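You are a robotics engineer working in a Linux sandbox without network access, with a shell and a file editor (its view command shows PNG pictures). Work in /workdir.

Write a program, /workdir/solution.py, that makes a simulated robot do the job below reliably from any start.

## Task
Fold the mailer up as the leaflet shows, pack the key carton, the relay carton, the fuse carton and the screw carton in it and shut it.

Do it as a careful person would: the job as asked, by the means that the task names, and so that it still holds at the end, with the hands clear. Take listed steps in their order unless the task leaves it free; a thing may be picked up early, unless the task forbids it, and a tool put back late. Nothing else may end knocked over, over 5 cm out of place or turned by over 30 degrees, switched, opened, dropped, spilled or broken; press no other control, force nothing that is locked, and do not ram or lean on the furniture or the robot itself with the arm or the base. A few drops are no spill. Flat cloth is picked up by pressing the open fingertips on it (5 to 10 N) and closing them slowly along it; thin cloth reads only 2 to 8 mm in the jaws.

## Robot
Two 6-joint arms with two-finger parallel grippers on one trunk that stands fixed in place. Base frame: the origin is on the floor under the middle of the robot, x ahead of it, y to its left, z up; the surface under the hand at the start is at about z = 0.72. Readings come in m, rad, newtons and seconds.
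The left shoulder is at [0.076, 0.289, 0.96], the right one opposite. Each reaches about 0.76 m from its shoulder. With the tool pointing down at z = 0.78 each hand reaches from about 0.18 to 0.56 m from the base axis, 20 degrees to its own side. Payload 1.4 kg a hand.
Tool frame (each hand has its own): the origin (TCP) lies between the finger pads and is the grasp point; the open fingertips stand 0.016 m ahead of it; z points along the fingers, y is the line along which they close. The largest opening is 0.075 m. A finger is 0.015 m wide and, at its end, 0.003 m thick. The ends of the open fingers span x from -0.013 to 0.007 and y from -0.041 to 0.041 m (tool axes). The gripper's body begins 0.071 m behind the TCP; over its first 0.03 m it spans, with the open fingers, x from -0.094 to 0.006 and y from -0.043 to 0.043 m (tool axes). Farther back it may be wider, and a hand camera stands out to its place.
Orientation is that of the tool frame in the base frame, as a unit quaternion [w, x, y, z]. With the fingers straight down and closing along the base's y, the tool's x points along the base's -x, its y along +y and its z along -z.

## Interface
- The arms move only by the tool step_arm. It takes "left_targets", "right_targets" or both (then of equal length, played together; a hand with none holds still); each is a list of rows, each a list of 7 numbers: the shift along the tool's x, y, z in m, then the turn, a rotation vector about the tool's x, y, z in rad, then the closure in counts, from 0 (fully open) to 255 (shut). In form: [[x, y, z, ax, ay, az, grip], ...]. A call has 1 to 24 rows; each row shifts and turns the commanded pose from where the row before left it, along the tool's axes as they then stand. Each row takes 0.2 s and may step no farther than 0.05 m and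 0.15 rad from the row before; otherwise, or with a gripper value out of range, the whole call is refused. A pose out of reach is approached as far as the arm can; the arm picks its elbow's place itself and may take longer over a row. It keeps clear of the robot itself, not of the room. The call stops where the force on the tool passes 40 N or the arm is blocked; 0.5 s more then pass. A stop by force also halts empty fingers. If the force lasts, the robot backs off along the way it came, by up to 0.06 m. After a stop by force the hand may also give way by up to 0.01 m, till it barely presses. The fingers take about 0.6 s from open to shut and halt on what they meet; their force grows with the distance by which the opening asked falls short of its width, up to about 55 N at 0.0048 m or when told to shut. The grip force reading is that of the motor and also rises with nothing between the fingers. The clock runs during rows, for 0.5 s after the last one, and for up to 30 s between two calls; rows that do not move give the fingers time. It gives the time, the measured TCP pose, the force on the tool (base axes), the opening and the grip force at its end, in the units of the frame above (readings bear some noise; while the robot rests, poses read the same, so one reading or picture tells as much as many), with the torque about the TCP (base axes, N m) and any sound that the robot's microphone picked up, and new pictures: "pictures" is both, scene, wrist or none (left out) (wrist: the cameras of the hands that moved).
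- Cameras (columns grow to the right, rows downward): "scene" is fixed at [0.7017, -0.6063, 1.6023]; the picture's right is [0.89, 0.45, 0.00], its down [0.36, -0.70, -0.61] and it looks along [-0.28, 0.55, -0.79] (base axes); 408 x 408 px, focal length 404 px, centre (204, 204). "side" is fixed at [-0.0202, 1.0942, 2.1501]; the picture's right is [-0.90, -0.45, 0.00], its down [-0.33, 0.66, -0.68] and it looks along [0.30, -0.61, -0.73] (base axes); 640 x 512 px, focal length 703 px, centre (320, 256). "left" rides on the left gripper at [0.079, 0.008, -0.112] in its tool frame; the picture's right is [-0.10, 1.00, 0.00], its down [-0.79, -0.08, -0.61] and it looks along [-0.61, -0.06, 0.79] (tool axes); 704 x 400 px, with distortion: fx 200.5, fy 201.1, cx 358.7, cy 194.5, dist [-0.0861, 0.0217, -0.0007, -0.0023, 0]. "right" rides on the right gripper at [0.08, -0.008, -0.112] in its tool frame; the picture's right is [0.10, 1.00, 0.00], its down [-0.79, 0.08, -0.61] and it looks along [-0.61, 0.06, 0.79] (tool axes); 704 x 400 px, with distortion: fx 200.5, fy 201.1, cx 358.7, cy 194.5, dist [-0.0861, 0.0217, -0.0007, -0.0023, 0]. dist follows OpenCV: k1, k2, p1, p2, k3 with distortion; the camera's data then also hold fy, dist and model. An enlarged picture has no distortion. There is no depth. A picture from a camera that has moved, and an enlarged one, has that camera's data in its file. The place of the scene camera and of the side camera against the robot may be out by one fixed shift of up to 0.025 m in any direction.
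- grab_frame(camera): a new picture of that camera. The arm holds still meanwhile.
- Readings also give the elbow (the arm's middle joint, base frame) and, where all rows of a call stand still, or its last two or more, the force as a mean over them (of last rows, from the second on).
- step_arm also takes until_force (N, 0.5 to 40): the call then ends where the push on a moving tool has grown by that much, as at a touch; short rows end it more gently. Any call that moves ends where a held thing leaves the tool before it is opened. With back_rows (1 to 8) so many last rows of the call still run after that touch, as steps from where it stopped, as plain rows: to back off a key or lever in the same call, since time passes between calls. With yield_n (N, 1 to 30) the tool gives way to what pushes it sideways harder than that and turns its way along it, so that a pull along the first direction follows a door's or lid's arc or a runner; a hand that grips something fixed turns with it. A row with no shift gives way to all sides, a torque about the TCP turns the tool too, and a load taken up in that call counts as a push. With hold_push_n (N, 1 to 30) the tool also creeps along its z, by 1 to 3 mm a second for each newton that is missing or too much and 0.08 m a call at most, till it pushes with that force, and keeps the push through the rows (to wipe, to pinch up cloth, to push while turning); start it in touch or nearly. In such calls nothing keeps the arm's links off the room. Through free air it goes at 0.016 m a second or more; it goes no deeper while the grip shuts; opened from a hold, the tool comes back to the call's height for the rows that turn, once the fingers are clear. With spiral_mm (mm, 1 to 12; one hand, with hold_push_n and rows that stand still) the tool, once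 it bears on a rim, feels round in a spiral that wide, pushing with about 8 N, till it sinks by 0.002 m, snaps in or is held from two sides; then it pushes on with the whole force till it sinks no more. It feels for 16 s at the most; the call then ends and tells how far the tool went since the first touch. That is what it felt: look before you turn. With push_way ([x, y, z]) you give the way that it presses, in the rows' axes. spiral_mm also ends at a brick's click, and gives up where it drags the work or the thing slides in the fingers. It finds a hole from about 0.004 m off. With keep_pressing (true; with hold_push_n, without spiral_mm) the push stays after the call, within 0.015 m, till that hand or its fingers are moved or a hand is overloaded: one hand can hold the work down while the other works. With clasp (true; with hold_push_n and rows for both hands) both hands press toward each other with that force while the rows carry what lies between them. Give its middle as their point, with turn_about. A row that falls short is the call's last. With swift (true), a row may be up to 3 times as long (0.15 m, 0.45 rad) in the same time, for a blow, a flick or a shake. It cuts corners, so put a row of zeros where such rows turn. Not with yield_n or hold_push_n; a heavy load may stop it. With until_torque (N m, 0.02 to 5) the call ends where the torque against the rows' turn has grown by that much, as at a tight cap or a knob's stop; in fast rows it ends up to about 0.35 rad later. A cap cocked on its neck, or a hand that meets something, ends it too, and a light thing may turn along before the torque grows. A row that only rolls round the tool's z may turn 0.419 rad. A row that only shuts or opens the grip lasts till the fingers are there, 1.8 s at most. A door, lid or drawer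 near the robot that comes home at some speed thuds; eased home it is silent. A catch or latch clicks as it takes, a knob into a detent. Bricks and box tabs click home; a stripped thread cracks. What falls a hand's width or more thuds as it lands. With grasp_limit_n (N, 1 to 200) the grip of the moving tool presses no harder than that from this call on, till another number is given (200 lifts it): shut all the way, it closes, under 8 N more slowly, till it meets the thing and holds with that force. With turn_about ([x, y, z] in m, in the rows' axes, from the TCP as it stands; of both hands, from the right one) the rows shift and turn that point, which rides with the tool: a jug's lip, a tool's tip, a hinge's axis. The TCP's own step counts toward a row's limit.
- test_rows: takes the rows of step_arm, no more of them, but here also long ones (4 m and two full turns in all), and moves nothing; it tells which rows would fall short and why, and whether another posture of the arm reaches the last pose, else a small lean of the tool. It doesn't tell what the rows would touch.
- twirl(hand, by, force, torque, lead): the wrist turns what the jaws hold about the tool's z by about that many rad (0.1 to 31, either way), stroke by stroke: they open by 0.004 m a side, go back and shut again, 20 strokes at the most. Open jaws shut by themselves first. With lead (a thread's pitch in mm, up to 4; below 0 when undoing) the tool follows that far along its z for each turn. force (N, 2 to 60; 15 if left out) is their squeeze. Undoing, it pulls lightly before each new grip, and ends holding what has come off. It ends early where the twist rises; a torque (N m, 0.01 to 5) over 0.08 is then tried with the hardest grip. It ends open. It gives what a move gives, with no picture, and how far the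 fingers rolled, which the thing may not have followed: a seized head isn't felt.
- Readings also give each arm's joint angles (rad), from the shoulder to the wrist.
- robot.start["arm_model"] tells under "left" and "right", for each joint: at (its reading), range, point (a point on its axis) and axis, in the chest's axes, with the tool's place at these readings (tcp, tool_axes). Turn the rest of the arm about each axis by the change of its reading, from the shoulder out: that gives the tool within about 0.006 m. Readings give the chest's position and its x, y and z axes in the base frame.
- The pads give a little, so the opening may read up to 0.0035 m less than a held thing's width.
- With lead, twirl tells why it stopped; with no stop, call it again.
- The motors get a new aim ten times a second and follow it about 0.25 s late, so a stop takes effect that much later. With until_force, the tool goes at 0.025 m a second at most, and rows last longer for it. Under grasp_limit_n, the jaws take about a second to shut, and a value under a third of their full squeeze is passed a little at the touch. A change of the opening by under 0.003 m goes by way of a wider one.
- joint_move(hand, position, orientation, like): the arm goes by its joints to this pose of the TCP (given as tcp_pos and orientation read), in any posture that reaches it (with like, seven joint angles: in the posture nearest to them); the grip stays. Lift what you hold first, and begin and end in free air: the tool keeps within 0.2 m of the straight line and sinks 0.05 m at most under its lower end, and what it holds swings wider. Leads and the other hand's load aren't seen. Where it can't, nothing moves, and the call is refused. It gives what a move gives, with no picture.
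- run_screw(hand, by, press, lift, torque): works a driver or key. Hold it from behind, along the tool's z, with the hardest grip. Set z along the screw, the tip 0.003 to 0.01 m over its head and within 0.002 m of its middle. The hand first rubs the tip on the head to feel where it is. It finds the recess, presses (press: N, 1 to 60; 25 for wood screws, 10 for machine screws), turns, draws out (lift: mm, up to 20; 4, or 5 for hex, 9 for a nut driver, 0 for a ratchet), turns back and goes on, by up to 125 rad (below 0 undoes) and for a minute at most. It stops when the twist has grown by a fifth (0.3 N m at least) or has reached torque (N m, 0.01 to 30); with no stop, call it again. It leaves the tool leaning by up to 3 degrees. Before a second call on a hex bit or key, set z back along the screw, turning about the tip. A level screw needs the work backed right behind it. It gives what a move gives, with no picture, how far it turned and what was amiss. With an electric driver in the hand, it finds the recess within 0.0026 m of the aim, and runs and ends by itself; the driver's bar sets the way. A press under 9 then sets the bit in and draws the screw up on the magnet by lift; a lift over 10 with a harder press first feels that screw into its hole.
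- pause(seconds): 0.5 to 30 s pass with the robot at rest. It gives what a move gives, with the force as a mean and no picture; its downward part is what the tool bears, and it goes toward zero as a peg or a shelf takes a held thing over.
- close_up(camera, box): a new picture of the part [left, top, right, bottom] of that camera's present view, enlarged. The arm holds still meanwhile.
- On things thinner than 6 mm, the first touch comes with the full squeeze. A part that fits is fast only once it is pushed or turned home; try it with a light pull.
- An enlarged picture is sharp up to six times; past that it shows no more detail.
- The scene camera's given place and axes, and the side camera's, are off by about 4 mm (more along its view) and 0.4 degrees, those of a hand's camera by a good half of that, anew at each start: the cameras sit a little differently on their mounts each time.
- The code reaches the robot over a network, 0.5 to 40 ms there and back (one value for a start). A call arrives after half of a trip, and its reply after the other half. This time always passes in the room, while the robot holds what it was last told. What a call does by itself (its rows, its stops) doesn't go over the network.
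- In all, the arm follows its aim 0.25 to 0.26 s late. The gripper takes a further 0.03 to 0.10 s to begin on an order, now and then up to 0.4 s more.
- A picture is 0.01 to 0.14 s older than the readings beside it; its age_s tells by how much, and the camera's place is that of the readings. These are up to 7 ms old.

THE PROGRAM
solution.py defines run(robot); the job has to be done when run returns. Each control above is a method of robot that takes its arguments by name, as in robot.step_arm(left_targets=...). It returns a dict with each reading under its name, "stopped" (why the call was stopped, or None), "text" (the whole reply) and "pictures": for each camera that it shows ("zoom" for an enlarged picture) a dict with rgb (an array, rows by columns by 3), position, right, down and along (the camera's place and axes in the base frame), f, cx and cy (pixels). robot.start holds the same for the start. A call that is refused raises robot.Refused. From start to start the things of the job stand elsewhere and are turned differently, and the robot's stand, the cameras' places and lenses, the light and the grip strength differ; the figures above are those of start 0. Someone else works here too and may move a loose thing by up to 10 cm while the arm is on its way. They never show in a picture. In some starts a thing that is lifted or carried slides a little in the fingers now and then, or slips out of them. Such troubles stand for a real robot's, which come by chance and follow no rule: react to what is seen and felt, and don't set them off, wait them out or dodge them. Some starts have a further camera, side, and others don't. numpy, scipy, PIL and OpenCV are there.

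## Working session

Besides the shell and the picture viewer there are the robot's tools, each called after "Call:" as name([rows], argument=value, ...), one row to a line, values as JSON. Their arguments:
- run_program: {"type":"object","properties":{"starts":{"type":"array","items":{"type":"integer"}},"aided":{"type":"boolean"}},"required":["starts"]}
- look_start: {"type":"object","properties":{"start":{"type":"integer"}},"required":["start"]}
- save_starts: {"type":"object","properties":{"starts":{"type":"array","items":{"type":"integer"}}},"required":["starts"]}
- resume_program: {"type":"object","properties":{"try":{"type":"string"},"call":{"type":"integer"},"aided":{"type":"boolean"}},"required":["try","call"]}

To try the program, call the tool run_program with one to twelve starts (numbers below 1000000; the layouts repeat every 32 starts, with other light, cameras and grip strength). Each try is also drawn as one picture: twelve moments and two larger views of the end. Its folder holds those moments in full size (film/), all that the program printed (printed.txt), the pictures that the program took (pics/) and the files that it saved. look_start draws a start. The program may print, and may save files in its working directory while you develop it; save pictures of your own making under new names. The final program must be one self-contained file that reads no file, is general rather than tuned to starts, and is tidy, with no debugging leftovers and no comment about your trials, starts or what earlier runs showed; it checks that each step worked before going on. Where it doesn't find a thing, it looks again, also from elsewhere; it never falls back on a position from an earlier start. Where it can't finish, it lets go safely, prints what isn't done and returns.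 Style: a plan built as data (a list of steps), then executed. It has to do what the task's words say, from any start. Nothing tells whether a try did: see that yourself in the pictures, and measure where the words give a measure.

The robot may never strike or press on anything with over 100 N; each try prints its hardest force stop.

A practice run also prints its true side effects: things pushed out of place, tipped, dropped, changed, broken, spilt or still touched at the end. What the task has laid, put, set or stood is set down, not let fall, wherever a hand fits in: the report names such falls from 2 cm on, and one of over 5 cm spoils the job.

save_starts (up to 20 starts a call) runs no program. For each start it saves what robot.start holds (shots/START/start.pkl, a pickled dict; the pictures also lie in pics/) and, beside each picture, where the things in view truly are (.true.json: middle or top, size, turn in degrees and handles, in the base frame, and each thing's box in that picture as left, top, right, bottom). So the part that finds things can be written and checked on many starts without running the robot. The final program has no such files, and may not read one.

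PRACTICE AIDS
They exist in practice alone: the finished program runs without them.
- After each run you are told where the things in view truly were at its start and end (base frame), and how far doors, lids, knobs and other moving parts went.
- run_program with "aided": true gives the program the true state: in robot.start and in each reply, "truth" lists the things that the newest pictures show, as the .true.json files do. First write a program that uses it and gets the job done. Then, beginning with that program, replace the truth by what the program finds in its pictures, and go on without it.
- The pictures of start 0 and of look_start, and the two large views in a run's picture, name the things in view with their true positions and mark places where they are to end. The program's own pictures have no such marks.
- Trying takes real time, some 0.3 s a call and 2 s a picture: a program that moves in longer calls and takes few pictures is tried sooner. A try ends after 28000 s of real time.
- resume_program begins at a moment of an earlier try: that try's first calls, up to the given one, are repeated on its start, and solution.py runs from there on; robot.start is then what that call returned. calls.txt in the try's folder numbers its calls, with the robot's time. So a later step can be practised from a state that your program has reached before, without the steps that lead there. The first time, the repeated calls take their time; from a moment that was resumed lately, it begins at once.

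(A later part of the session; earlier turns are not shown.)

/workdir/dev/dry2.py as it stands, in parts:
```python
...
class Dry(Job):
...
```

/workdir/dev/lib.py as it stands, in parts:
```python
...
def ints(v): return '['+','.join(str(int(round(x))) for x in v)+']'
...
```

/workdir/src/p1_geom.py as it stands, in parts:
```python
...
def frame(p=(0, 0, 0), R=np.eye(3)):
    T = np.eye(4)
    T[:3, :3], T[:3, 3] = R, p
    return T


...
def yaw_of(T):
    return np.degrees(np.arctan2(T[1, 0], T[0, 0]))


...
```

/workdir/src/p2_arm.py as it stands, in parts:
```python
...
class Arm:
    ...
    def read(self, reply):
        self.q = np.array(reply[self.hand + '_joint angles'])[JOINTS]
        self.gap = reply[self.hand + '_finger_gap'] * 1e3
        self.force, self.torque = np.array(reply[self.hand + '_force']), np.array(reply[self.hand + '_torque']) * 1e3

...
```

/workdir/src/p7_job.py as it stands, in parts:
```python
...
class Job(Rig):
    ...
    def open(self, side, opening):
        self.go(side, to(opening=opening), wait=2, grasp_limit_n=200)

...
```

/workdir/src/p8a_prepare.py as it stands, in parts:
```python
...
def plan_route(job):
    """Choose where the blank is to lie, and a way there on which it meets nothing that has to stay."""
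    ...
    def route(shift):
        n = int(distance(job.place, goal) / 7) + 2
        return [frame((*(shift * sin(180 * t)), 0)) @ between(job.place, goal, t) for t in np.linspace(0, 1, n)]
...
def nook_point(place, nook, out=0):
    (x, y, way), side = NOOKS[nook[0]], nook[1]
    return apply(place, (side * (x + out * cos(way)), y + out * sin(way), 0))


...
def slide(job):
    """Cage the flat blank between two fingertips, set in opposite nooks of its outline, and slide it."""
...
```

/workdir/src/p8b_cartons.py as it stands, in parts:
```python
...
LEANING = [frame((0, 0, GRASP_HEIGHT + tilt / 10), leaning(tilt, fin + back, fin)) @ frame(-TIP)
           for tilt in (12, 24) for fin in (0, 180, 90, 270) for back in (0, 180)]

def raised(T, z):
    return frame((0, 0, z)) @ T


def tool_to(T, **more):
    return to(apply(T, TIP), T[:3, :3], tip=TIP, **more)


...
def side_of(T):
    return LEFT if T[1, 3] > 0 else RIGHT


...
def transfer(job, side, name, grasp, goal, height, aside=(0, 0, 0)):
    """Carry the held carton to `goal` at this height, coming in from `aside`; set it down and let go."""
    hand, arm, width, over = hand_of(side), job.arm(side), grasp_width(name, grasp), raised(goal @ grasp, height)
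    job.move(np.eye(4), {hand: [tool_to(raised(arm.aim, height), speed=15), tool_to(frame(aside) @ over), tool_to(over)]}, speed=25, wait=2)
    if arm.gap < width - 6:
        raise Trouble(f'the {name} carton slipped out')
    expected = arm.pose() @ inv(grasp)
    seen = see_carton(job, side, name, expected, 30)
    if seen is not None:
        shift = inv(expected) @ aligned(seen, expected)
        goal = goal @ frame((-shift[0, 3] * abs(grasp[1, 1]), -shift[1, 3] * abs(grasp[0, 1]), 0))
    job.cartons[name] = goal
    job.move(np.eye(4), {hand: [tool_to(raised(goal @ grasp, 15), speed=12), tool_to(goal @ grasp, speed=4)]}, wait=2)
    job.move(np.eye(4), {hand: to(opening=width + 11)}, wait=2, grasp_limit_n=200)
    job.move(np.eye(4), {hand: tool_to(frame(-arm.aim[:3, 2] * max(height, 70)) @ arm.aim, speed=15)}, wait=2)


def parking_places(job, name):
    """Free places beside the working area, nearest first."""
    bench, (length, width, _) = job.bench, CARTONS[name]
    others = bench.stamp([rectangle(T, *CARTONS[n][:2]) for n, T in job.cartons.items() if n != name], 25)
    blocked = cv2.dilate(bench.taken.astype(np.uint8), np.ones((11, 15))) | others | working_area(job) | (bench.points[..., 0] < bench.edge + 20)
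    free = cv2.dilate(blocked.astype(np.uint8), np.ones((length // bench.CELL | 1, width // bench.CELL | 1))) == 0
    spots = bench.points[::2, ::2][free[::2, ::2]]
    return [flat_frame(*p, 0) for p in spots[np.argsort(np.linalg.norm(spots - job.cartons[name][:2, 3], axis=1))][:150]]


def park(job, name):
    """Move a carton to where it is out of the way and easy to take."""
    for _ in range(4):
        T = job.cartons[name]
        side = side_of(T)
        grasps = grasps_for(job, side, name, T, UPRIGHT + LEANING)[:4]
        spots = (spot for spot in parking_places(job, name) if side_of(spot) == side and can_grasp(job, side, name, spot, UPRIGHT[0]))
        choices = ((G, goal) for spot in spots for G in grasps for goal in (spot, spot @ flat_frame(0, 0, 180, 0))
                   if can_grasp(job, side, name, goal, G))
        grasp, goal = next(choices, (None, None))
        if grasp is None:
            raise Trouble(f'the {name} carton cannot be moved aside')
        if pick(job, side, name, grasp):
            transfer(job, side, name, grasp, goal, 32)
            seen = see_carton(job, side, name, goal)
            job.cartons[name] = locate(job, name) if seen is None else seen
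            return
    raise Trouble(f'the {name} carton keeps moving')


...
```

```bash
cd /workdir; python3 - <<'E'
s=open('src/p8b_cartons.py').read()
s=s.replace('''    return frame((0, 0, z)) @ T
''','''    """The tool's pose T drawn back along the fingers till it is z higher."""
    return T @ frame((0, 0, z / T[2, 2]))
''')
s=s.replace("for tilt in (12, 24) for","for tilt in (12, 24, 34) for")
s=s.replace("tool_to(frame(-arm.aim[:3, 2] * max(height, 70)) @ arm.aim, speed=15)","tool_to(raised(arm.aim, max(height, 70)), speed=15)")
s=s.replace('''def parking_places(job, name):''','''def parking_places(job, side, name):''').replace("parking_places(job, name) if side_of(spot) == side and ","parking_places(job, side, name) if ")
s=s.replace("spots = bench.points[::2, ::2][free[::2, ::2]]","spots = bench.points[::2, ::2][(free & (bench.points[..., 1] * side < 0))[::2, ::2]]")
open('src/p8b_cartons.py','w').write(s)
E
python3 dev/dry2.py 7 "[12,15,29,6,10,21]" 2>&1| sed 's/ cpu.*//'
cat > dev/t19.py <<'E'
from dry2 import *
for n in eval(sys.argv[1]):
    j=Dry(n); plan_route(j); print(n,len(j.route),[ints([*T[:2,3],yaw_of(T)]) for T in j.route[::12]])
    f=lib.slide_along
    def g(job,cage,route): print('  ',cage,len(route),ints([*route[-1][:2,3],yaw_of(route[-1])]),[ints(nook_point(route[k],c)[:2]) for c in cage for k in(0,-1)]); f(job,cage,route)
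    lib.slide_along=g
    try: slide(j)
    except Trouble as e: print(e)
    lib.slide_along=f; print('  ',sorted(j.worst)[:2])
E
python3 dev/t19.py "[1,2,5,30,29,6]"
```

```text
12 edge318 st[396,-70] k[510,270] [clear the way of the relay carton: the relay carton cannot be moved aside] t=24
15 edge226 st[395,-70] k[510,270] [clear the way of the fuse carton: the fuse carton cannot be moved aside] t=22
29 edge162 st[395,-70] k[360,300] r[290,240] 3:0.07,lP,pick:57 f[450,-540] [clear the way of the screw carton: the screw carton cannot be moved aside] t=60
6 edge308 st[395,-70] k[530,340] r[470,280] f[470,-380] s[450,-440] t=100
10 edge268 st[406,-70] f[520,-380] s[380,-450] t=60
21 edge268 st[406,-70] k[500,300] s[520,-380] t=61
1 63 ['[371,-68,26]', '[359,-86,4]', '[352,-97,-19]', '[356,-98,-41]', '[370,-89,-64]', '[391,-73,-86]']
   ((1, -1), (2, 1)) 7 [366,-75,18] ['[255,-200]', '[232,-189]', '[487,64]', '[500,39]']
the blank is not at the working place
   []
2 25 ['[378,18,-111]', '[386,-26,-100]', '[395,-70,-90]']
   ((1, 1), (2, -1)) 25 [395,-70,-90] ['[256,-109]', '[327,-232]', '[500,145]', '[463,92]']
   []
5 61 ['[450,-71,13]', '[404,-71,-8]', '[371,-71,-28]', '[360,-70,-49]', '[371,-70,-69]', '[395,-70,-90]']
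   ((1, 1), (3, -1)) 64 [395,-70,-90] ['[623,-101]', '[327,-232]', '[308,28]', '[523,46]']
   []
30 65 ['[455,-141,12]', '[444,-180,-7]', '[432,-201,-26]', '[421,-195,-45]', '[410,-159,-64]', '[399,-101,-84]']
   ((1, 1), (3, -1)) 67 [395,-80,-90] ['[628,-174]', '[327,-242]', '[315,-39]', '[523,36]']
   []
29 45 ['[379,-306,-109]', '[383,-242,-104]', '[388,-177,-99]', '[392,-113,-93]']
   ((2, 1), (1, -1)) 45 [395,-70,-90] ['[391,-481]', '[463,-232]', '[367,-131]', '[327,92]']
   []
6 39 ['[478,12,-132]', '[452,-14,-119]', '[426,-40,-105]', '[399,-66,-92]']
   ((2, 1), (1, -1)) 39 [395,-70,-90] ['[420,-154]', '[463,-232]', '[536,178]', '[327,92]']
   []
```

```bash
cd /workdir; ls; ls src dev; wc -l src/*.py; cat src/p1_geom.py src/p2_arm.py src/p3_mailer.py
```

```text
dev
pics
runs
shots
solution.py
src
start0
v
dev:
__pycache__
arm.py
base.py
c1.py
cal.pkl
cal10.pkl
cal27.pkl
calfit.py
chk.py
dry.py
dry2.py
e1.py
exp.py
exp2.py
fitkp.py
fric.py
geo.py
layouts.py
lib.py
mkcal.py
model.py
mont.py
ops.py
ops_073.py
ops_old.py
opt.py
ortho.py
pnp0.py
pre.py
sets.pkl
show.sh
summ.py
t1.py
t10.py
t11.py
t12.py
t13.py
t14.py
t15.py
t16.py
t17.py
t18.py
t19.py
t2.py
t3.py
t4.py
t5.py
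t6.py
t7.py
t8.py
t9.py

src:
p1_geom.py
p2_arm.py
p3_mailer.py
p4_see.py
p5a_track.py
p5b_bench.py
p6_rig.py
p7_job.py
p8a_prepare.py
p8b_cartons.py
p8c_fold.py
p8d_shut.py
p9_plan.py
   89 src/p1_geom.py
  117 src/p2_arm.py
   76 src/p3_mailer.py
  174 src/p4_see.py
  136 src/p5a_track.py
   78 src/p5b_bench.py
   91 src/p6_rig.py
  110 src/p7_job.py
  160 src/p8a_prepare.py
  143 src/p8b_cartons.py
  276 src/p8c_fold.py
  107 src/p8d_shut.py
   39 src/p9_plan.py
 1596 total
import itertools
from collections import Counter, namedtuple

import cv2
import numpy as np
from scipy.optimize import least_squares
from scipy.spatial.transform import Rotation

# ---------------------------------------------------------------- geometry

HANDS = ('left', 'right')
BENCH = 720.0


def sin(a):
    return np.sin(np.radians(a))


def cos(a):
    return np.cos(np.radians(a))


def unit(v):
    v = np.asarray(v, float)
    return v / (np.linalg.norm(v, axis=-1, keepdims=True) + 1e-12)


def turn(axis, degrees):
    return Rotation.from_rotvec(unit(axis) * np.radians(degrees)).as_matrix()


def frame(p=(0, 0, 0), R=np.eye(3)):
    T = np.eye(4)
    T[:3, :3], T[:3, 3] = R, p
    return T


def flat_frame(x, y, yaw, z=BENCH):
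    return frame((x, y, z), turn((0, 0, 1), yaw))


def yaw_of(T):
    return np.degrees(np.arctan2(T[1, 0], T[0, 0]))


def wrap(a, period=360):
    return (a + period / 2) % period - period / 2


def inv(T):
    return frame(-T[:3, :3].T @ T[:3, 3], T[:3, :3].T)


def apply(T, P):
    return np.asarray(P, float) @ T[:3, :3].T + T[:3, 3]


def twist(v):
    return frame(v[:3], Rotation.from_rotvec(v[3:6]).as_matrix())


def untwist(T):
    return np.r_[T[:3, 3], Rotation.from_matrix(T[:3, :3]).as_rotvec()]


def blend(A, B, t):
    return A @ twist(untwist(inv(A) @ B) * t)


def tool(z, fin):
    """Orientation with the fingers along z and their fins (the tool's -x) toward `fin`."""
    z = unit(z)
    x = unit(z * (z @ fin) - np.asarray(fin, float))
    return np.column_stack([x, np.cross(z, x), z])


def leaning(tilt, toward, fin):
    """Fingers `tilt` degrees off straight down, tips toward heading `toward`, fins toward heading `fin`."""
    return turn((sin(toward), -cos(toward), 0), tilt) @ tool((0, 0, -1), (cos(fin), sin(fin), 0))


def stance(outward, forward=0, fin=90):
    """In the mailer's frame: the hand leans so far toward +x and toward -y, its fins toward heading `fin`."""
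    return turn((0, 1, 0), outward) @ turn((1, 0, 0), forward) @ leaning(0, 0, fin)


def lookup(table, key):
    table = np.array(table, float)
    return [np.interp(key, table[:, 0], column) for column in table.T[1:]]
# ---------------------------------------------------------------- arms

JOINTS = [0, 1, 3, 4, 5, 6]
STIFFNESS = np.array([80, 80, 80, 10, 10, 10]) * 1e3      # N mm / rad
FLEX = np.array([.5, .5, 4, 4, 4, 4]) * 1e-6              # rad / N mm, beyond the encoders
DRAG = np.array([4, 13, 8, 6, 8, 6]) * 1e-3               # rad by which friction holds a joint back
SHOULDER_TORQUE = 9600                                    # N mm; with more, the arm counts as blocked
MOST_BIAS = np.array([.03, .03, .03, .12, .1, .05])
LINK_MASS = np.array([1.3, 1, .45, .4, .65])
OPEN = 75.0
TIP = np.array([1., 0, 16])


def read_pose(reply, hand):
    w, x, y, z = reply[hand + '_orientation']
    return frame(np.array(reply[hand + '_tcp_pos']) * 1e3, Rotation.from_quat([x, y, z, w]).as_matrix())


class Arm:
    """One arm: its kinematics, what calibration adds to them, and the command that it holds."""

    def __init__(self, start, hand):
        model, chest = start['arm_model'][hand], np.array(start['chest position'])
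        self.hand, self.side = hand, 1 if hand == 'right' else -1
        self.at, self.range = np.array(model['at'])[JOINTS], np.array(model['range'])[JOINTS]
        self.points, self.axes = (np.array(model['point'])[JOINTS] + chest) * 1e3, unit(np.array(model['axis'])[JOINTS])
        self.home = frame((np.array(model['tcp']) + chest) * 1e3, Rotation.from_matrix(np.array(model['tool_axes']).T).as_matrix())
        self.skew = [np.cross(np.eye(3), a) for a in self.axes]
        self.nominal_mount = frame((79.5, -7.75 * self.side, -111.3),
                                   Rotation.from_euler('xyz', (-37.74, 0, 90 - 5.585 * self.side), degrees=True).as_matrix())
        self.mount, self.offset, self.gain = self.nominal_mount, np.zeros(6), np.zeros(6)
        self.drag, self.bias, self.way = DRAG, np.zeros(6), np.zeros(6)
        self.opening, self.tip = OPEN, TIP
        self.read(start)
        self.restart(start)

    def read(self, reply):
        self.q = np.array(reply[self.hand + '_joint angles'])[JOINTS]
        self.gap = reply[self.hand + '_finger_gap'] * 1e3
        self.force, self.torque = np.array(reply[self.hand + '_force']), np.array(reply[self.hand + '_torque']) * 1e3

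    def restart(self, reply):
        """Take up the command from where the arm stands."""
        self.sent, self.aim, self.goal = read_pose(reply, self.hand), self.pose(), self.q.copy()
        self.push, self.bias = np.zeros(3), np.zeros(6)

    def chain(self, q):
        R, p, axes, points = np.eye(3), np.zeros(3), [], []
        for d, axis, point, K in zip(q - self.at, self.axes, self.points, self.skew):
            axes.append(R @ axis)
            points.append(R @ point + p)
            R = R @ (np.eye(3) + np.sin(d) * K + (1 - np.cos(d)) * K @ K)
            p = points[-1] - R @ point
        return frame(p, R) @ self.home, np.array(axes), np.array(points)

    def jacobian(self, q):
        T, axes, points = self.chain(q)
        return T, np.vstack([np.cross(axes, T[:3, 3] - points).T, axes.T])

    def gravity(self, q):
        T, A, P = self.chain(q)
        centres = np.array([(P[1] + P[2]) / 2, (P[2] + P[3]) / 2, P[4], P[5], apply(T, (-40, 0, -80))])
        levers = np.array([np.zeros(3)] + [LINK_MASS[j - 1:] @ (centres[j - 1:] - P[j]) for j in range(1, 6)])
        return 9.81 * (A[:, 1] * levers[:, 0] - A[:, 0] * levers[:, 1])

    def error(self, q):
        """By how much the joints truly stand beyond the readings q."""
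        return self.offset + self.gain * (q - self.at) + FLEX * self.gravity(q)

    def pose(self):
        """Where the tool truly is."""
        load = self.jacobian(self.q)[1].T @ np.r_[self.force, self.torque] * (np.linalg.norm(self.force) > 6)
        return self.chain(self.q + self.error(self.q) + FLEX * load / 2)[0]

    def solve(self, T, q):
        """Readings at which the tool is truly at T, and the miss in mm."""
        q = q + self.error(q)
        for _ in range(40):
            A, J = self.jacobian(q)
            e = np.r_[T[:3, 3] - A[:3, 3], Rotation.from_matrix(T[:3, :3] @ A[:3, :3].T).as_rotvec() * 200]
            if np.abs(e).max() < .05:
                break
            J[3:] *= 200
            d = J.T @ np.linalg.solve(J @ J.T + 100 * np.eye(6), e)
            q = q + d * min(1, .5 / np.abs(d).max())
        return q - self.error(q - self.error(q)), np.abs(e).max()

    def room(self, q):
        """How far, in rad, the joints are from their stops and the elbow from straight."""
        return min((q - self.range[:, 0]).min(), (self.range[:, 1] - q).min(), q[2] - .4)

    def reach(self, T):
        q, miss = self.solve(T, self.at)
        return self.room(q) if miss < 1 else -1 - miss / 100

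    def legs(self, A, B):
        """The way between two poses of the tip, split where the wrist has to roll the long way round."""
        q = self.solve(B @ frame(-self.tip), self.at)[0] if np.trace(A[:3, :3].T @ B[:3, :3]) < 0 else self.goal
        if abs(q[5] - self.goal[5]) < 2.4:
            return [(A, B)]
        middle = frame((A[:3, 3] + B[:3, 3]) / 2, self.chain((q + self.goal) / 2)[0][:3, :3])
        return [(A, middle), (middle, B)]

    def steer(self):
        """Lean the command against what keeps the tool off its aim."""
        lag = self.goal - self.solve(self.pose(), self.q)[0]
        self.bias = np.clip(self.bias + .7 * lag, -MOST_BIAS, MOST_BIAS)

    def command(self, T, push):
        """The pose to send so that the soft joints bring the tool to T with its tip pushing so."""
        q, _ = self.solve(T, self.goal)
        self.way, self.goal = np.clip(self.way + (q - self.goal) / .002, -1, 1), q
        A, J = self.jacobian(q)
        torque = J.T @ np.r_[push, np.cross(A[:3, :3] @ self.tip, push)]
        torque *= min(1, SHOULDER_TORQUE / (abs(torque[1]) + 1))
        return self.chain(q + self.way * self.drag + self.bias + torque * (1 / STIFFNESS + FLEX / 2))[0]

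# ---------------------------------------------------------------- the mailer
# Its frame: the origin under the middle of the floor, x to the right, y toward the lid.

CARD = 2.8


def mirrored(outline):
    return [(-x, y) for x, y in outline][::-1]


def make_panels():
    """name: (parent, a point of the crease, its direction, outline on the flat blank)."""
    def whole(half):
        return half + mirrored(half)
    ear = [(100, 64.3), (153, 64.3), (157, 68.3), (157, 106), (133, 119.3), (100, 121.7)]
    panels = {
        'floor': (None, None, None, whole([(103.2, -61.5), (103.2, 61.5)])),
        'front': ('floor', (0, -61.5), (-1, 0), whole([(0, -114), (7, -117), (10, -124), (100, -124), (100, -61.5)])[1:]),
        'back': ('floor', (0, 61.5), (1, 0), whole([(100, 61.5), (100, 124.4)])),
        'lid': ('back', (0, 124.4), (1, 0), whole([(92.4, 124.4), (92.4, 244.1)])),
        'tuck': ('lid', (0, 244.1), (1, 0), whole([(87.3, 244.1), (87.3, 278), (84.5, 288), (77, 296.5), (65, 300)]))}
    for name, parent, outline in (
            ('front ear', 'front', [(x, -y) for x, y in ear][::-1]),
            ('back ear', 'back', ear),
            ('wing', 'lid', [(92.4, 126.7), (106, 130.4), (119, 138.8), (131, 154), (145.4, 176.5), (145.4, 218), (92.4, 236.6)]),
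            ('outer', 'floor', [(103.2, -62.7), (166.4, -62.7), (166.4, 62.7), (103.2, 62.7)]),
            ('top', '{} outer', [(166.4, -58.7), (173.2, -58.4), (173.2, 58.4), (166.4, 58.7)]),
            ('inner', '{} top', [(173.2, -58.4), (233.4, -55.7), (233.4, 55.7), (173.2, 58.4)])):
        for side, hand in zip((-1, 1), HANDS):
            panels[f'{hand} {name}'] = (parent.format(hand), (side * outline[0][0], 0), (0, -side),
                                        outline if side > 0 else mirrored(outline))
    return panels


PANELS = make_panels()
NAMES = list(PANELS)
SLOTS = [[(x + dx, y + dy) for dx, dy in ((-2.1, -12.7), (-2.1, 12.7), (2.1, 12.7), (2.1, -12.7))]
         for x in (-96.5, 96.5) for y in (-31.8, 31.8)]


def panel_frames(angles):
    """For each panel, the motion from the flat blank to its place with the creases at these angles."""
    frames = {'floor': np.eye(4)}
    for name, (parent, point, way, _) in list(PANELS.items())[1:]:
        a, K, c = angles.get(name, 0), np.array([[0, 0, way[1]], [0, 0, -way[0]], [-way[1], way[0], 0]]), np.array([*point, CARD / 2])
        R = np.eye(3) + sin(a) * K + (1 - cos(a)) * K @ K
        frames[name] = frames[parent] @ frame(c - R @ c, R)
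    return frames


def on_crease(name, m):
    for child, (parent, point, way, outline) in list(PANELS.items())[1:]:
        k = 0 if way[1] else 1
        span = [v[1 - k] for v in outline if v[k] == point[k]]
        if name in (child, parent) and abs(m[k] - point[k]) < .01 and min(span) <= m[1 - k] <= max(span):
            return True
    return False


def make_edges(step=4):
    """Points along all outlines: panel, x, y, direction, whether on a crease."""
    rows = []
    for i, name in enumerate(NAMES):
        for loop in [PANELS[name][3]] + (SLOTS if name == 'floor' else []):
            for a, b in zip(np.array(loop, float), np.roll(loop, -1, 0)):
                n = int(np.linalg.norm(b - a) / step)
                for t in (np.arange(n) + .5) / max(n, 1):
                    m = a + (b - a) * t
                    if abs(m[0]) > 233 and 19 < abs(m[1]) < 44:
                        m[0] = np.copysign(236.3, m[0])
                    rows.append([i, *m, *unit(b - a), on_crease(name, m)])
    return np.array(rows)


EDGES = make_edges()
```

```bash
cd /workdir; cat src/p4_see.py src/p5a_track.py src/p5b_bench.py
```

```text
# ---------------------------------------------------------------- pictures


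class View:
    """A picture with its camera; `pose` is the camera's place in the base frame."""

    def __init__(self, picture, arm=None):
        self.arm, self.rgb = arm, picture['rgb']
        self.image = cv2.GaussianBlur(self.rgb.astype(np.float32), (0, 0), .6)
        self.focal = np.array([picture['f'], picture.get('fy', picture['f'])])
        self.centre = np.array([picture['cx'], picture['cy']]) - .5
        self.dist = np.array(picture.get('dist', np.zeros(4)), float)
        if arm:
            self.q, self.gap, self.pose = arm.q, arm.gap, arm.pose() @ arm.mount
        else:
            axes = np.column_stack([picture['right'], picture['down'], picture['along']])
            self.pose = frame(np.array(picture['position']) * 1e3, Rotation.from_matrix(axes).as_matrix())

    def project(self, P):
        """Pixels of points given in the camera's frame."""
        x, y = np.moveaxis(np.clip(P[..., :2] / np.maximum(P[..., 2:], 1), -3, 3), -1, 0)
        k1, k2, p1, p2 = self.dist[:4]
        r = x * x + y * y
        s = 1 + k1 * r + k2 * r * r
        x, y = x * s + 2 * p1 * x * y + p2 * (r + 2 * x * x), y * s + p1 * (r + 2 * y * y) + 2 * p2 * x * y
        return np.stack([x, y], -1) * self.focal + self.centre

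    def holds(self, P, border=3):
        u = self.project(P)
        return (P[..., 2] > 20) & (u > border).all(-1) & (u < np.array(self.rgb.shape[1::-1]) - 1 - border).all(-1)

    def colours(self, points):
        """The colours at points of the base frame; black where they are out of the picture."""
        P = apply(inv(self.pose), points)
        return self.sample(self.project(P)) * self.holds(P)[..., None]

    def sample(self, u):
        flat = u.reshape(-1, 2).astype(np.float32)
        padded = np.vstack([flat, np.zeros((-len(flat) % 256 + 256, 2), np.float32)]).reshape(-1, 256, 2)
        values = cv2.remap(self.image, padded, None, cv2.INTER_LINEAR, borderMode=cv2.BORDER_REPLICATE)
        return values.reshape(-1, 3)[:len(flat)].reshape(*u.shape[:-1], 3)

    def outline(self, P, D):
        """Pixels and picture normals of edge points P with directions D, in the camera's frame."""
        u = self.project(P)
        t = unit(self.project(P + D * .1) - u)
        return u, np.stack([-t[..., 1], t[..., 0]], -1)


def warmth(rgb):
    """Above 0 on card, below 0 on the bench."""
    return (rgb[..., 0] - rgb[..., 2]) / (rgb.sum(-1) + 30)


def is_card(rgb):
    r, g, b = np.moveaxis(rgb, -1, 0)
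    return (warmth(rgb) > .07) & (g - b > .25 * (r - b)) & (g - b < .85 * (r - b))


def find_blank(views, near=None):
    """Match the blank's shape to the card and bench colours of the views, laid out on the bench."""
    cell, half = (5, 64) if near is None else (3, 106)
    centre, span = (np.array([400, -80]), 70) if near is None else (near[:2, 3], 22)
    grid = np.moveaxis(np.mgrid[-span - half:span + half + 1, -span - half:span + half + 1], 0, -1) * cell + centre
    points = np.dstack([grid, np.full(grid.shape[:2], BENCH + CARD)])
    votes = np.zeros(grid.shape[:2], np.float32)
    for view in views:
        rgb = view.colours(points)
        votes += is_card(rgb) * 1. - (warmth(rgb) < -.06)
    best = []
    for yaw in np.arange(-180, 180, 3) if near is None else yaw_of(near) + np.arange(-18, 19, 1.5):
        shape = np.zeros((2 * half + 1,) * 2, np.uint8)
        for panel in PANELS.values():
            corners = np.array(panel[3]) @ turn((0, 0, 1), yaw)[:2, :2].T / cell + half
            cv2.fillPoly(shape, [np.round(corners[:, ::-1] * 16).astype(np.int32)], 1, shift=4)
        rim = cv2.dilate(shape, np.ones((int(50 / cell) | 1,) * 2)) - shape
        score = cv2.matchTemplate(np.clip(votes, -1, 1), shape - rim.astype(np.float32), cv2.TM_CCORR) / shape.sum()
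        i, j = np.unravel_index(score.argmax(), score.shape)
        best.append((score[i, j], *(centre + (np.array([i, j]) - span) * cell), yaw))
    score, x, y, yaw = max(best)
    return flat_frame(x, y, yaw), score


def fit_flat(view, place, panels=NAMES):
    """The flat blank's pose in the camera's frame, its information matrix and the number of edge points found."""
    cut = EDGES[(EDGES[:, 5] == 0) & np.isin(EDGES[:, 0], [NAMES.index(n) for n in panels])]
    P, D = np.c_[cut[:, 1:3], np.full(len(cut), CARD)], np.c_[cut[:, 3:5], np.zeros(len(cut))]
    T = inv(view.pose) @ place
    for radius in (20, 14, 10, 6, 4, 3, 2, 2):
        u, n = view.outline(apply(T, P), D @ T[:3, :3].T)
        s = np.arange(-radius - 3, radius + 3.01, .5)
        v = view.sample(u[:, None] + n[:, None] * s[:, None])
        drop = v[:, 4:-8, 0] - v[:, 8:-4, 0]
        edge = is_card(v[:, 2:-10]) & ((warmth(v[:, 12:]) < -.05) | (radius < 5) & (v[:, 9:-3, 0] < .6 * v[:, 2:-10, 0]))
        score = drop * edge * np.exp(-.35 * (s[6:-6] / radius) ** 2)
        k, rows = score.argmax(1), np.arange(len(P))
        found = (score[rows, k] > 15) & (k > 0) & (k < score.shape[1] - 1) & view.holds(apply(T, P))
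        if found.sum() < 40:
            return T, np.zeros((6, 6)), 0
        k = np.clip(k, 1, score.shape[1] - 2)
        a, b, c = drop[rows, k - 1], drop[rows, k], drop[rows, k + 1]
        target = (u * n).sum(1) + s[6:-6][k] + .5 * np.clip(.5 * (a - c) / (a - 2 * b + c - 1e-6), -1, 1)

        def miss(A):
            return ((view.project(apply(A, P)) * n).sum(1) - target)[found]
        for _ in range(3):
            r = miss(T)
            J = np.stack([(miss(twist(e * 1e-4) @ T) - r) * 1e4 for e in np.eye(6)], 1)
            weight = 1 / (1 + (r / max(.5, radius / 3)) ** 2)
            info = J.T @ (J * weight[:, None])
            T = twist(-np.linalg.solve(info + np.diag([1e-2] * 3 + [1e2] * 3), J.T @ (weight * r))) @ T
    return T, info, int((np.abs(r) < .7).sum())


FINGER_OUTLINE = np.array([(3, 9.1, -8), (3, 7, 4), (3, 3.6, 22), (3, 0, 16), (-4.7, 0, 16), (-14, 0, 6), (-23, 0, -6)])


def sight_fingers(view):
    """How far the camera sits from its nominal place on the hand, from the outline of the open fingers."""
    t = (np.arange(5)[:, None, None] + .5) / 5
    steps = np.diff(FINGER_OUTLINE, axis=0)
    P, D = (FINGER_OUTLINE[:-1] + t * steps + (0, OPEN / 2, 0)).reshape(-1, 3), np.tile(steps, (5, 1))
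    P, D = np.vstack([P, P * (1, -1, 1)]), unit(np.vstack([D, D * (-1, 1, -1)]))
    T = inv(view.arm.nominal_mount)

    def outline(shift):
        return view.outline(apply(T, P - shift), D @ T[:3, :3].T)
    u, n = outline(np.zeros(3))
    shifts = np.mgrid[-13:14, -13:14].reshape(2, -1).T
    inside, outside = (view.sample(u + shifts[:, None] + k * n) for k in (-1.5, 1.5))
    score = np.minimum(np.linalg.norm(outside - inside, axis=-1), 60) - 2 * np.maximum(np.ptp(inside, axis=-1) - 20, 0)
    target = u + np.repeat(shifts[score.reshape(len(shifts), 2, -1).sum(2).argmax(0)], len(P) // 2, 0)
    shift = least_squares(lambda d: (outline(d)[0] - target).ravel(), np.zeros(3)).x
    s = np.arange(-2.5, 2.51, .1)
    for _ in range(2):
        u, n = outline(shift)
        line = u[:, None] + n[:, None] * s[:, None]
        contrast = np.linalg.norm(view.sample(line + .7 * n[:, None]) - view.sample(line - .7 * n[:, None]), axis=-1)
        target, found = (u * n).sum(1) + s[contrast.argmax(1)], contrast.max(1) > 15
        shift = least_squares(lambda d: ((outline(d)[0] * n).sum(1) - target) * found, shift, loss='cauchy', f_scale=.5).x
    return shift


def calibrate(arms, sights, place):
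    """Fit both arms' joint offsets, gains and camera mounts, and the blank's place, to sights of the flat blank."""
    fingers = {h: np.median([sight_fingers(v) for v, _, _ in sights if v.arm is arms[h]], 0) for h in HANDS}
    floor = np.diag(np.r_[[.4] * 3, [.002] * 3] ** 2)
    terms = [(v, T, v.arm.gravity(v.q), np.linalg.cholesky(np.linalg.inv(np.linalg.inv(info) + floor)).T) for v, T, info in sights]
    spread = np.r_[[.1] * 6, [.015] * 6, [.4] * 3, [.004] * 3]

    rest = {h: (arm.jacobian(arm.at)[1], arm.gravity(arm.at)) for h, arm in arms.items()}

    def unpack(x):
        sets = {}
        for h, p in zip(HANDS, x[3:].reshape(2, -1) * spread):
            nominal = arms[h].nominal_mount
            sets[h] = p[:6], p[6:12], frame(nominal[:3, 3] + fingers[h] + p[12:15], nominal[:3, :3]) @ twist(np.r_[0, 0, 0, p[15:]])
        return place @ flat_frame(*x[:3], z=0), sets

    def misses(x):
        M, sets = unpack(x)
        out = [x[3:], x[:3] / (20, 20, 5)]
        for h, (J, load) in rest.items():
            out.append(J @ (sets[h][0] + FLEX * load) / (4, 6, 3, .04, .04, .04))
        for view, T, load, root in terms:
            offset, gain, mount = sets[view.arm.hand]
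            out.append(root @ untwist(inv(view.arm.chain(view.q + offset + gain * (view.q - view.arm.at) + FLEX * load)[0] @ mount) @ M @ inv(T)))
        return np.concatenate(out)
    fit = least_squares(misses, np.zeros(39), loss='soft_l1', f_scale=2, max_nfev=15)
    place, sets = unpack(fit.x)
    for h in HANDS:
        arms[h].offset, arms[h].gain, arms[h].mount = sets[h]
    return place, np.sqrt(np.mean(fit.fun[51:] ** 2))



# ---------------------------------------------------------------- seeing the folded mailer

CORNER = np.array([250, 140])


def make_labels():
    labels = np.full((500, 460), -1, np.int8)
    for i, name in enumerate(NAMES):
        cv2.fillPoly(labels, [np.round((PANELS[name][3] + CORNER)[:, ::-1] * 16).astype(np.int32)], i, shift=4)
    return labels


def carried_by(name, crease):
    return name is not None and (name == crease or carried_by(PANELS[name][0], crease))


LABELS = make_labels()
CARRIED = np.array([[carried_by(name, crease) for crease in NAMES] for name in NAMES])


def first_hits(frames, eye, P):
    """How far beyond each point the ray from the eye first meets a panel."""
    back = np.linalg.inv(frames)
    start, way = back[:, None, :3, :3] @ eye + back[:, None, :3, 3], (P - eye) @ back[:, :3, :3].transpose(0, 2, 1)
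    t = (CARD / 2 - start[..., 2]) / (way[..., 2] + 1e-9)
    i, j = np.moveaxis(np.clip(start[..., :2] + t[..., None] * way[..., :2] + CORNER + .5, 0, (499, 459)).astype(int), -1, 0)
    met = (t > 0) & (LABELS[i, j] == np.arange(len(frames))[:, None])
    return np.where(met, t - 1, np.inf).min(0) * np.linalg.norm(P - eye, axis=1)


class Outline:
    """The edges of the chosen panels that a camera sees, with T the mailer's pose in the camera's frame."""

    def __init__(self, view, T, angles, chosen):
        self.view, frames, eye = view, np.array(list(panel_frames(angles).values())), inv(T)[:3, 3]
        edges = EDGES[chosen[EDGES[:, 0].astype(int)]]
        F = frames[edges[:, 0].astype(int)]
        P = (F @ np.c_[edges[:, 1:3], np.full((len(F), 2), (CARD / 2, 1))][..., None])[:, :3, 0]
        along, up = (F[:, :3, :2] @ edges[:, 3:5, None])[..., 0], F[:, :3, 2]
        facing = np.sign(((eye - P) * up).sum(1, keepdims=True))
        P = P - up * facing * np.sign(((eye - P) * np.cross(along, up)).sum(1, keepdims=True)) * CARD / 2
        out = unit(np.cross(along * facing, eye - P))
        beyond = first_hits(frames, eye, P + 3 * out)
        seen = (beyond > np.where(edges[:, 5], 1e6, 12)) & view.holds(apply(T, P), 6)
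        self.P, self.out, self.panel, self.on_card = P[seen], out[seen], edges[seen, 0].astype(int), beyond[seen] < 1e6
        self.u, self.n = view.outline(apply(T, self.P), (along * facing)[seen] @ T[:3, :3].T)

    def strength(self, s):
        """How much the picture looks like the edge at these offsets along the normals, and its inner colours."""
        inner, outer = (self.view.sample(self.u[:, None] + self.n[:, None] * (s + k)[:, None]) for k in (-1.2, 1.2))
        dark = (outer.max(-1) < 70) & (np.abs(warmth(outer)) < .04)
        against_bench = (warmth(inner) - warmth(outer)) / .25 * (warmth(inner) > .02) * (warmth(outer) < .06) * ~dark
        against_card = np.abs(np.log((inner[..., 0] + 5) / (outer[..., 0] + 5))) / .5 * (np.minimum(warmth(inner), warmth(outer)) > .06)
        return np.where(self.on_card[:, None], against_card, against_bench), inner

    def evidence(self):
        strength, inner = self.strength(np.arange(-2, 2.1))
        return (np.minimum(strength.max(1), 1) - .35 - (warmth(inner[:, 0]) < -.08)).sum()

    def offsets(self, radius):
        """For each point, the offset in pixels at which the picture has its edge, and a weight."""
        s = np.arange(-radius, radius + .1, .5)
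        strength = self.strength(s)[0]
        strength = cv2.blur(strength.astype(np.float32), (3, 1)) if len(strength) else strength
        k = (strength * np.exp(-.5 * (s / radius) ** 2)).argmax(1)
        best = strength[np.arange(len(k)), k]
        return s[k], np.clip(best * 2 - .5, 0, 1) * (np.abs(s[k]) < radius) * np.where(self.on_card, .3, 1)


class Track:
    """The mailer's place and crease angles, fitted to views whose cameras may each be a little off."""

    def __init__(self, views, place, angles):
        self.views, self.place, self.angles = views, place, dict(angles)
        self.errors, self.share = np.zeros((len(views), 6)), 0

    def poses(self):
        return [twist(e) @ inv(v.pose) @ self.place for v, e in zip(self.views, self.errors)]

    def evidence(self, chosen, angles=()):
        return sum(Outline(v, T, self.angles | dict(angles), chosen).evidence() for v, T in zip(self.views, self.poses()))

    def scan(self, name, angles, chosen):
        """Set one crease to the angle that suits the pictures best."""
        chosen, old = chosen & CARRIED[:, NAMES.index(name)], self.angles[name]
        self.angles[name] = max(angles, key=lambda a: self.evidence(chosen, {name: a}) - abs(a - old) / 15)

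    def search(self):
        """Look for the mailer's silhouette far and wide."""
        outlines = [Outline(v, T, self.angles, np.ones(len(NAMES), bool)) for v, T in zip(self.views, self.poses())]
        shifts, best = np.c_[np.mgrid[-120:121:8, -120:121:8].reshape(2, -1).T, np.zeros(31 * 31)], []
        for yaw in range(-36, 37, 4):
            score = 0
            for o, sign in itertools.product(outlines, (1, -1)):
                rgb = o.view.colours(apply(self.place, apply(flat_frame(0, 0, yaw, 0), (o.P - 7 * sign * o.out)[~o.on_card][::3]) + shifts[:, None]))
                score = score + sign * (is_card(rgb) * 1. - (warmth(rgb) < -.08)).sum(1)
            best.append((score.max(), *shifts[score.argmax(), :2], yaw))
        self.place = self.place @ flat_frame(*max(best)[1:], 0)
        return self

    def refine(self, chosen, radii, loose=()):
        n, held = len(NAMES) + 2, np.array([self.angles[name] for name in NAMES[1:]])
        prior = np.r_[[30, 30, 10], [8 if name in loose else 1.5 for name in NAMES[1:]], np.tile([1.5] * 3 + [.007] * 3, len(self.views))] ** -2.
        for radius in radii:
            frames, now = panel_frames(self.angles), np.array([self.angles[name] for name in NAMES[1:]])
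            H, g, counts = np.diag(prior), -prior * np.r_[0, 0, 0, now - held, self.errors.ravel()], np.zeros(2)
            for k, (view, T) in enumerate(zip(self.views, self.poses())):
                o = Outline(view, T, self.angles, chosen)
                (miss, weight), Q = o.offsets(radius), apply(T, o.P)
                slope = np.stack([((view.project(Q + e * .1) - o.u) * o.n).sum(1) * 10 for e in np.eye(3)], 1)
                local, J = slope @ T[:3, :3], np.zeros((len(Q), len(prior)))
                J[:, :3] = np.c_[local[:, :2], np.radians(np.cross(o.P, local)[:, 2])]
                for j, name in enumerate(NAMES[1:], 1):
                    F, (_, point, way, _) = frames[name], PANELS[name]
                    J[:, j + 2] = np.radians(np.cross(o.P - apply(F, (*point, CARD / 2)), local) @ F[:3, :2] @ way) * CARRIED[o.panel, j]
                J[:, n + 6 * k:n + 6 * k + 6] = np.c_[slope, np.cross(Q, slope)]
                robust = weight / (1 + (miss / max(1, radius / 2.5)) ** 2) / max(4, radius)
                H, g = H + J.T @ (J * robust[:, None]), g + J.T @ (robust * miss)
                clear = ~o.on_card & (np.abs(warmth(view.sample(o.u - 2 * o.n))) > .04)
                counts += ((weight > .2) & (np.abs(miss) < 1.6) & clear).sum(), clear.sum()
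            step = np.linalg.solve(H, g)
            self.place, self.errors = self.place @ flat_frame(*step[:3], z=0), self.errors + step[n:].reshape(-1, 6)
            self.angles.update(zip(NAMES[1:], now + step[3:n]))
            self.found, self.share = counts[0], counts[0] / max(counts[1], 1)

    def fit(self, loose):
        """`loose` maps the creases that may have moved, parents first, to the ranges in which to look for them."""
        chosen = ~CARRIED[:, [NAMES.index(name) for name in loose]].any(1)
        self.refine(chosen, (16, 12, 8, 5, 3))
        for name, (low, high) in loose.items():
            chosen = chosen | ~CARRIED[:, [NAMES.index(n) for n in list(loose)[list(loose).index(name) + 1:]]].any(1)
            self.scan(name, np.arange(low, high + 1, 2.5), chosen)
        self.refine(chosen, (8, 5, 3, 3), loose)
        return self


# ---------------------------------------------------------------- seeing the cartons and the bench

CARTONS = {'key': (138, 24, 16), 'relay': (50, 36, 21), 'fuse': (42, 30, 16), 'screw': (46, 34, 16)}
TINTS = {'key': (.15, .28, .57), 'relay': (.2, .52, .28), 'fuse': (.66, .17, .17), 'screw': (.5, .4, .1),
         'bench': (.21, .34, .45), 'card': (.45, .33, .22), 'grey': (.34, .335, .325)}
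LABEL_MARGIN = 6


def rectangle(T, length, width):
    return apply(T, np.array([(1, 1, 0), (-1, 1, 0), (-1, -1, 0), (1, -1, 0)]) * (length / 2, width / 2, 0))


def balanced(view, points):
    """The view's colours at these points, scaled so that the bench has its usual tint."""
    pixels = view.image[::4, ::4].reshape(-1, 3)
    bench = pixels[warmth(pixels) < -.1]
    scale = np.median(bench, 0) / TINTS['bench'] if len(bench) > 300 else 2.5 * np.median(pixels)
    return (view.colours(points) / scale).astype(np.float32)


def likeness(rgb, name):
    """1 where the colour is nearer to this tint than to any other, 0 where it is not."""
    tint = rgb / (rgb.sum(-1, keepdims=True) + 1e-6)
    far = {n: np.linalg.norm(tint - t, axis=-1) for n, t in TINTS.items()}
    return np.clip(.5 + (np.min([d for n, d in far.items() if n != name], 0) - far[name]) / .05, 0, 1) * (rgb.sum(-1) > .12)


def match_carton(view, name, centre, span, cell, yaws, base=BENCH):
    """The best match of a carton's white label and coloured rim within `span` of `centre`: its score and pose."""
    length, width, height = CARTONS[name]
    half, span = int((np.hypot(length, width) / 2 + 10) / cell), int(span / cell)
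    grid = np.moveaxis(np.mgrid[-span - half:span + half + 1, -span - half:span + half + 1], 0, -1) * cell + centre[:2]
    rgb = balanced(view, np.dstack([grid, np.full(grid.shape[:2], base + height)]))
    white = np.clip((rgb.min(-1) - .28) / .16, 0, 1)
    maps = cv2.morphologyEx(white, cv2.MORPH_CLOSE, np.ones((int(7 / cell) | 1,) * 2)), likeness(rgb, name).astype(np.float32)
    offsets, best = np.moveaxis(np.mgrid[-half:half + 1, -half:half + 1], 0, -1) * cell, []
    for yaw in yaws:
        out = (np.abs(offsets @ turn((0, 0, 1), yaw)[:2, :2]) - np.array([length, width]) / 2 + LABEL_MARGIN / 2).max(-1)
        label, rim = np.clip(.5 - out / cell, 0, 1), (out > 0) * np.clip((9 - out) / cell, 0, 1)
        shape, colour = (cv2.matchTemplate(m, t.astype(np.float32), cv2.TM_CCORR)
                         for m, t in zip(maps, (label / label.sum() - rim / rim.sum(), rim / rim.sum())))
        score = shape * np.clip(.3 + colour / (.1 if name == 'key' else .25), 0, 1)
        i, j = np.unravel_index(score.argmax(), score.shape)
        best.append((score[i, j], *(centre[:2] + (np.array([i, j]) - span) * cell), yaw))
    score, x, y, yaw = max(best)
    return score, flat_frame(x, y, yaw, base)


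def sight_carton(view, name, centre, span, base=BENCH):
    T = match_carton(view, name, centre, span, 3, range(0, 180, 6 if name == 'key' else 15), base)[1]
    return match_carton(view, name, T[:3, 3], 6, .6, yaw_of(T) + np.arange(-12, 12.1, 1.5), base)


class Bench:
    """A map of the bench top: where it is bare, and its near edge."""
    CELL, ORIGIN, SHAPE = 5, np.array([60, -700]), (180, 280)

    def __init__(self, views, loose):
        """`loose` are the outlines of the things that will be moved away."""
        self.points = np.moveaxis(np.indices(self.SHAPE), 0, -1) * self.CELL + self.ORIGIN
        blue = np.array([likeness(balanced(v, np.dstack([self.points, np.full(self.SHAPE, BENCH)])), 'bench') > .5 for v in views])
        bare = cv2.morphologyEx(blue.any(0).astype(np.uint8), cv2.MORPH_OPEN, np.ones((3, 3))) > 0
        rows = np.where(bare[:, 70:170].any(0), bare[:, 70:170].argmax(0), 0)
        self.edge = self.ORIGIN[0] + self.CELL * (np.percentile(rows, 35) - .5)
        taken = ~bare & ~self.stamp(loose, 20) & (self.points[..., 0] > self.edge + 25)
        self.taken = cv2.morphologyEx(taken.astype(np.uint8), cv2.MORPH_OPEN, np.ones((2, 2))) > 0

    def stamp(self, outlines, margin=0):
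        mask = np.zeros(self.SHAPE, np.uint8)
        for outline in outlines:
            cv2.fillPoly(mask, [np.round((outline[:, :2] - self.ORIGIN)[:, ::-1] * 16 / self.CELL).astype(np.int32)], 1, shift=4)
        return cv2.dilate(mask, cv2.getStructuringElement(cv2.MORPH_ELLIPSE, (2 * (margin // self.CELL) + 1,) * 2)) > 0


def footprint(place):
    return [apply(place, np.c_[outline, np.zeros(len(outline))]) for _, _, _, outline in PANELS.values()]
```

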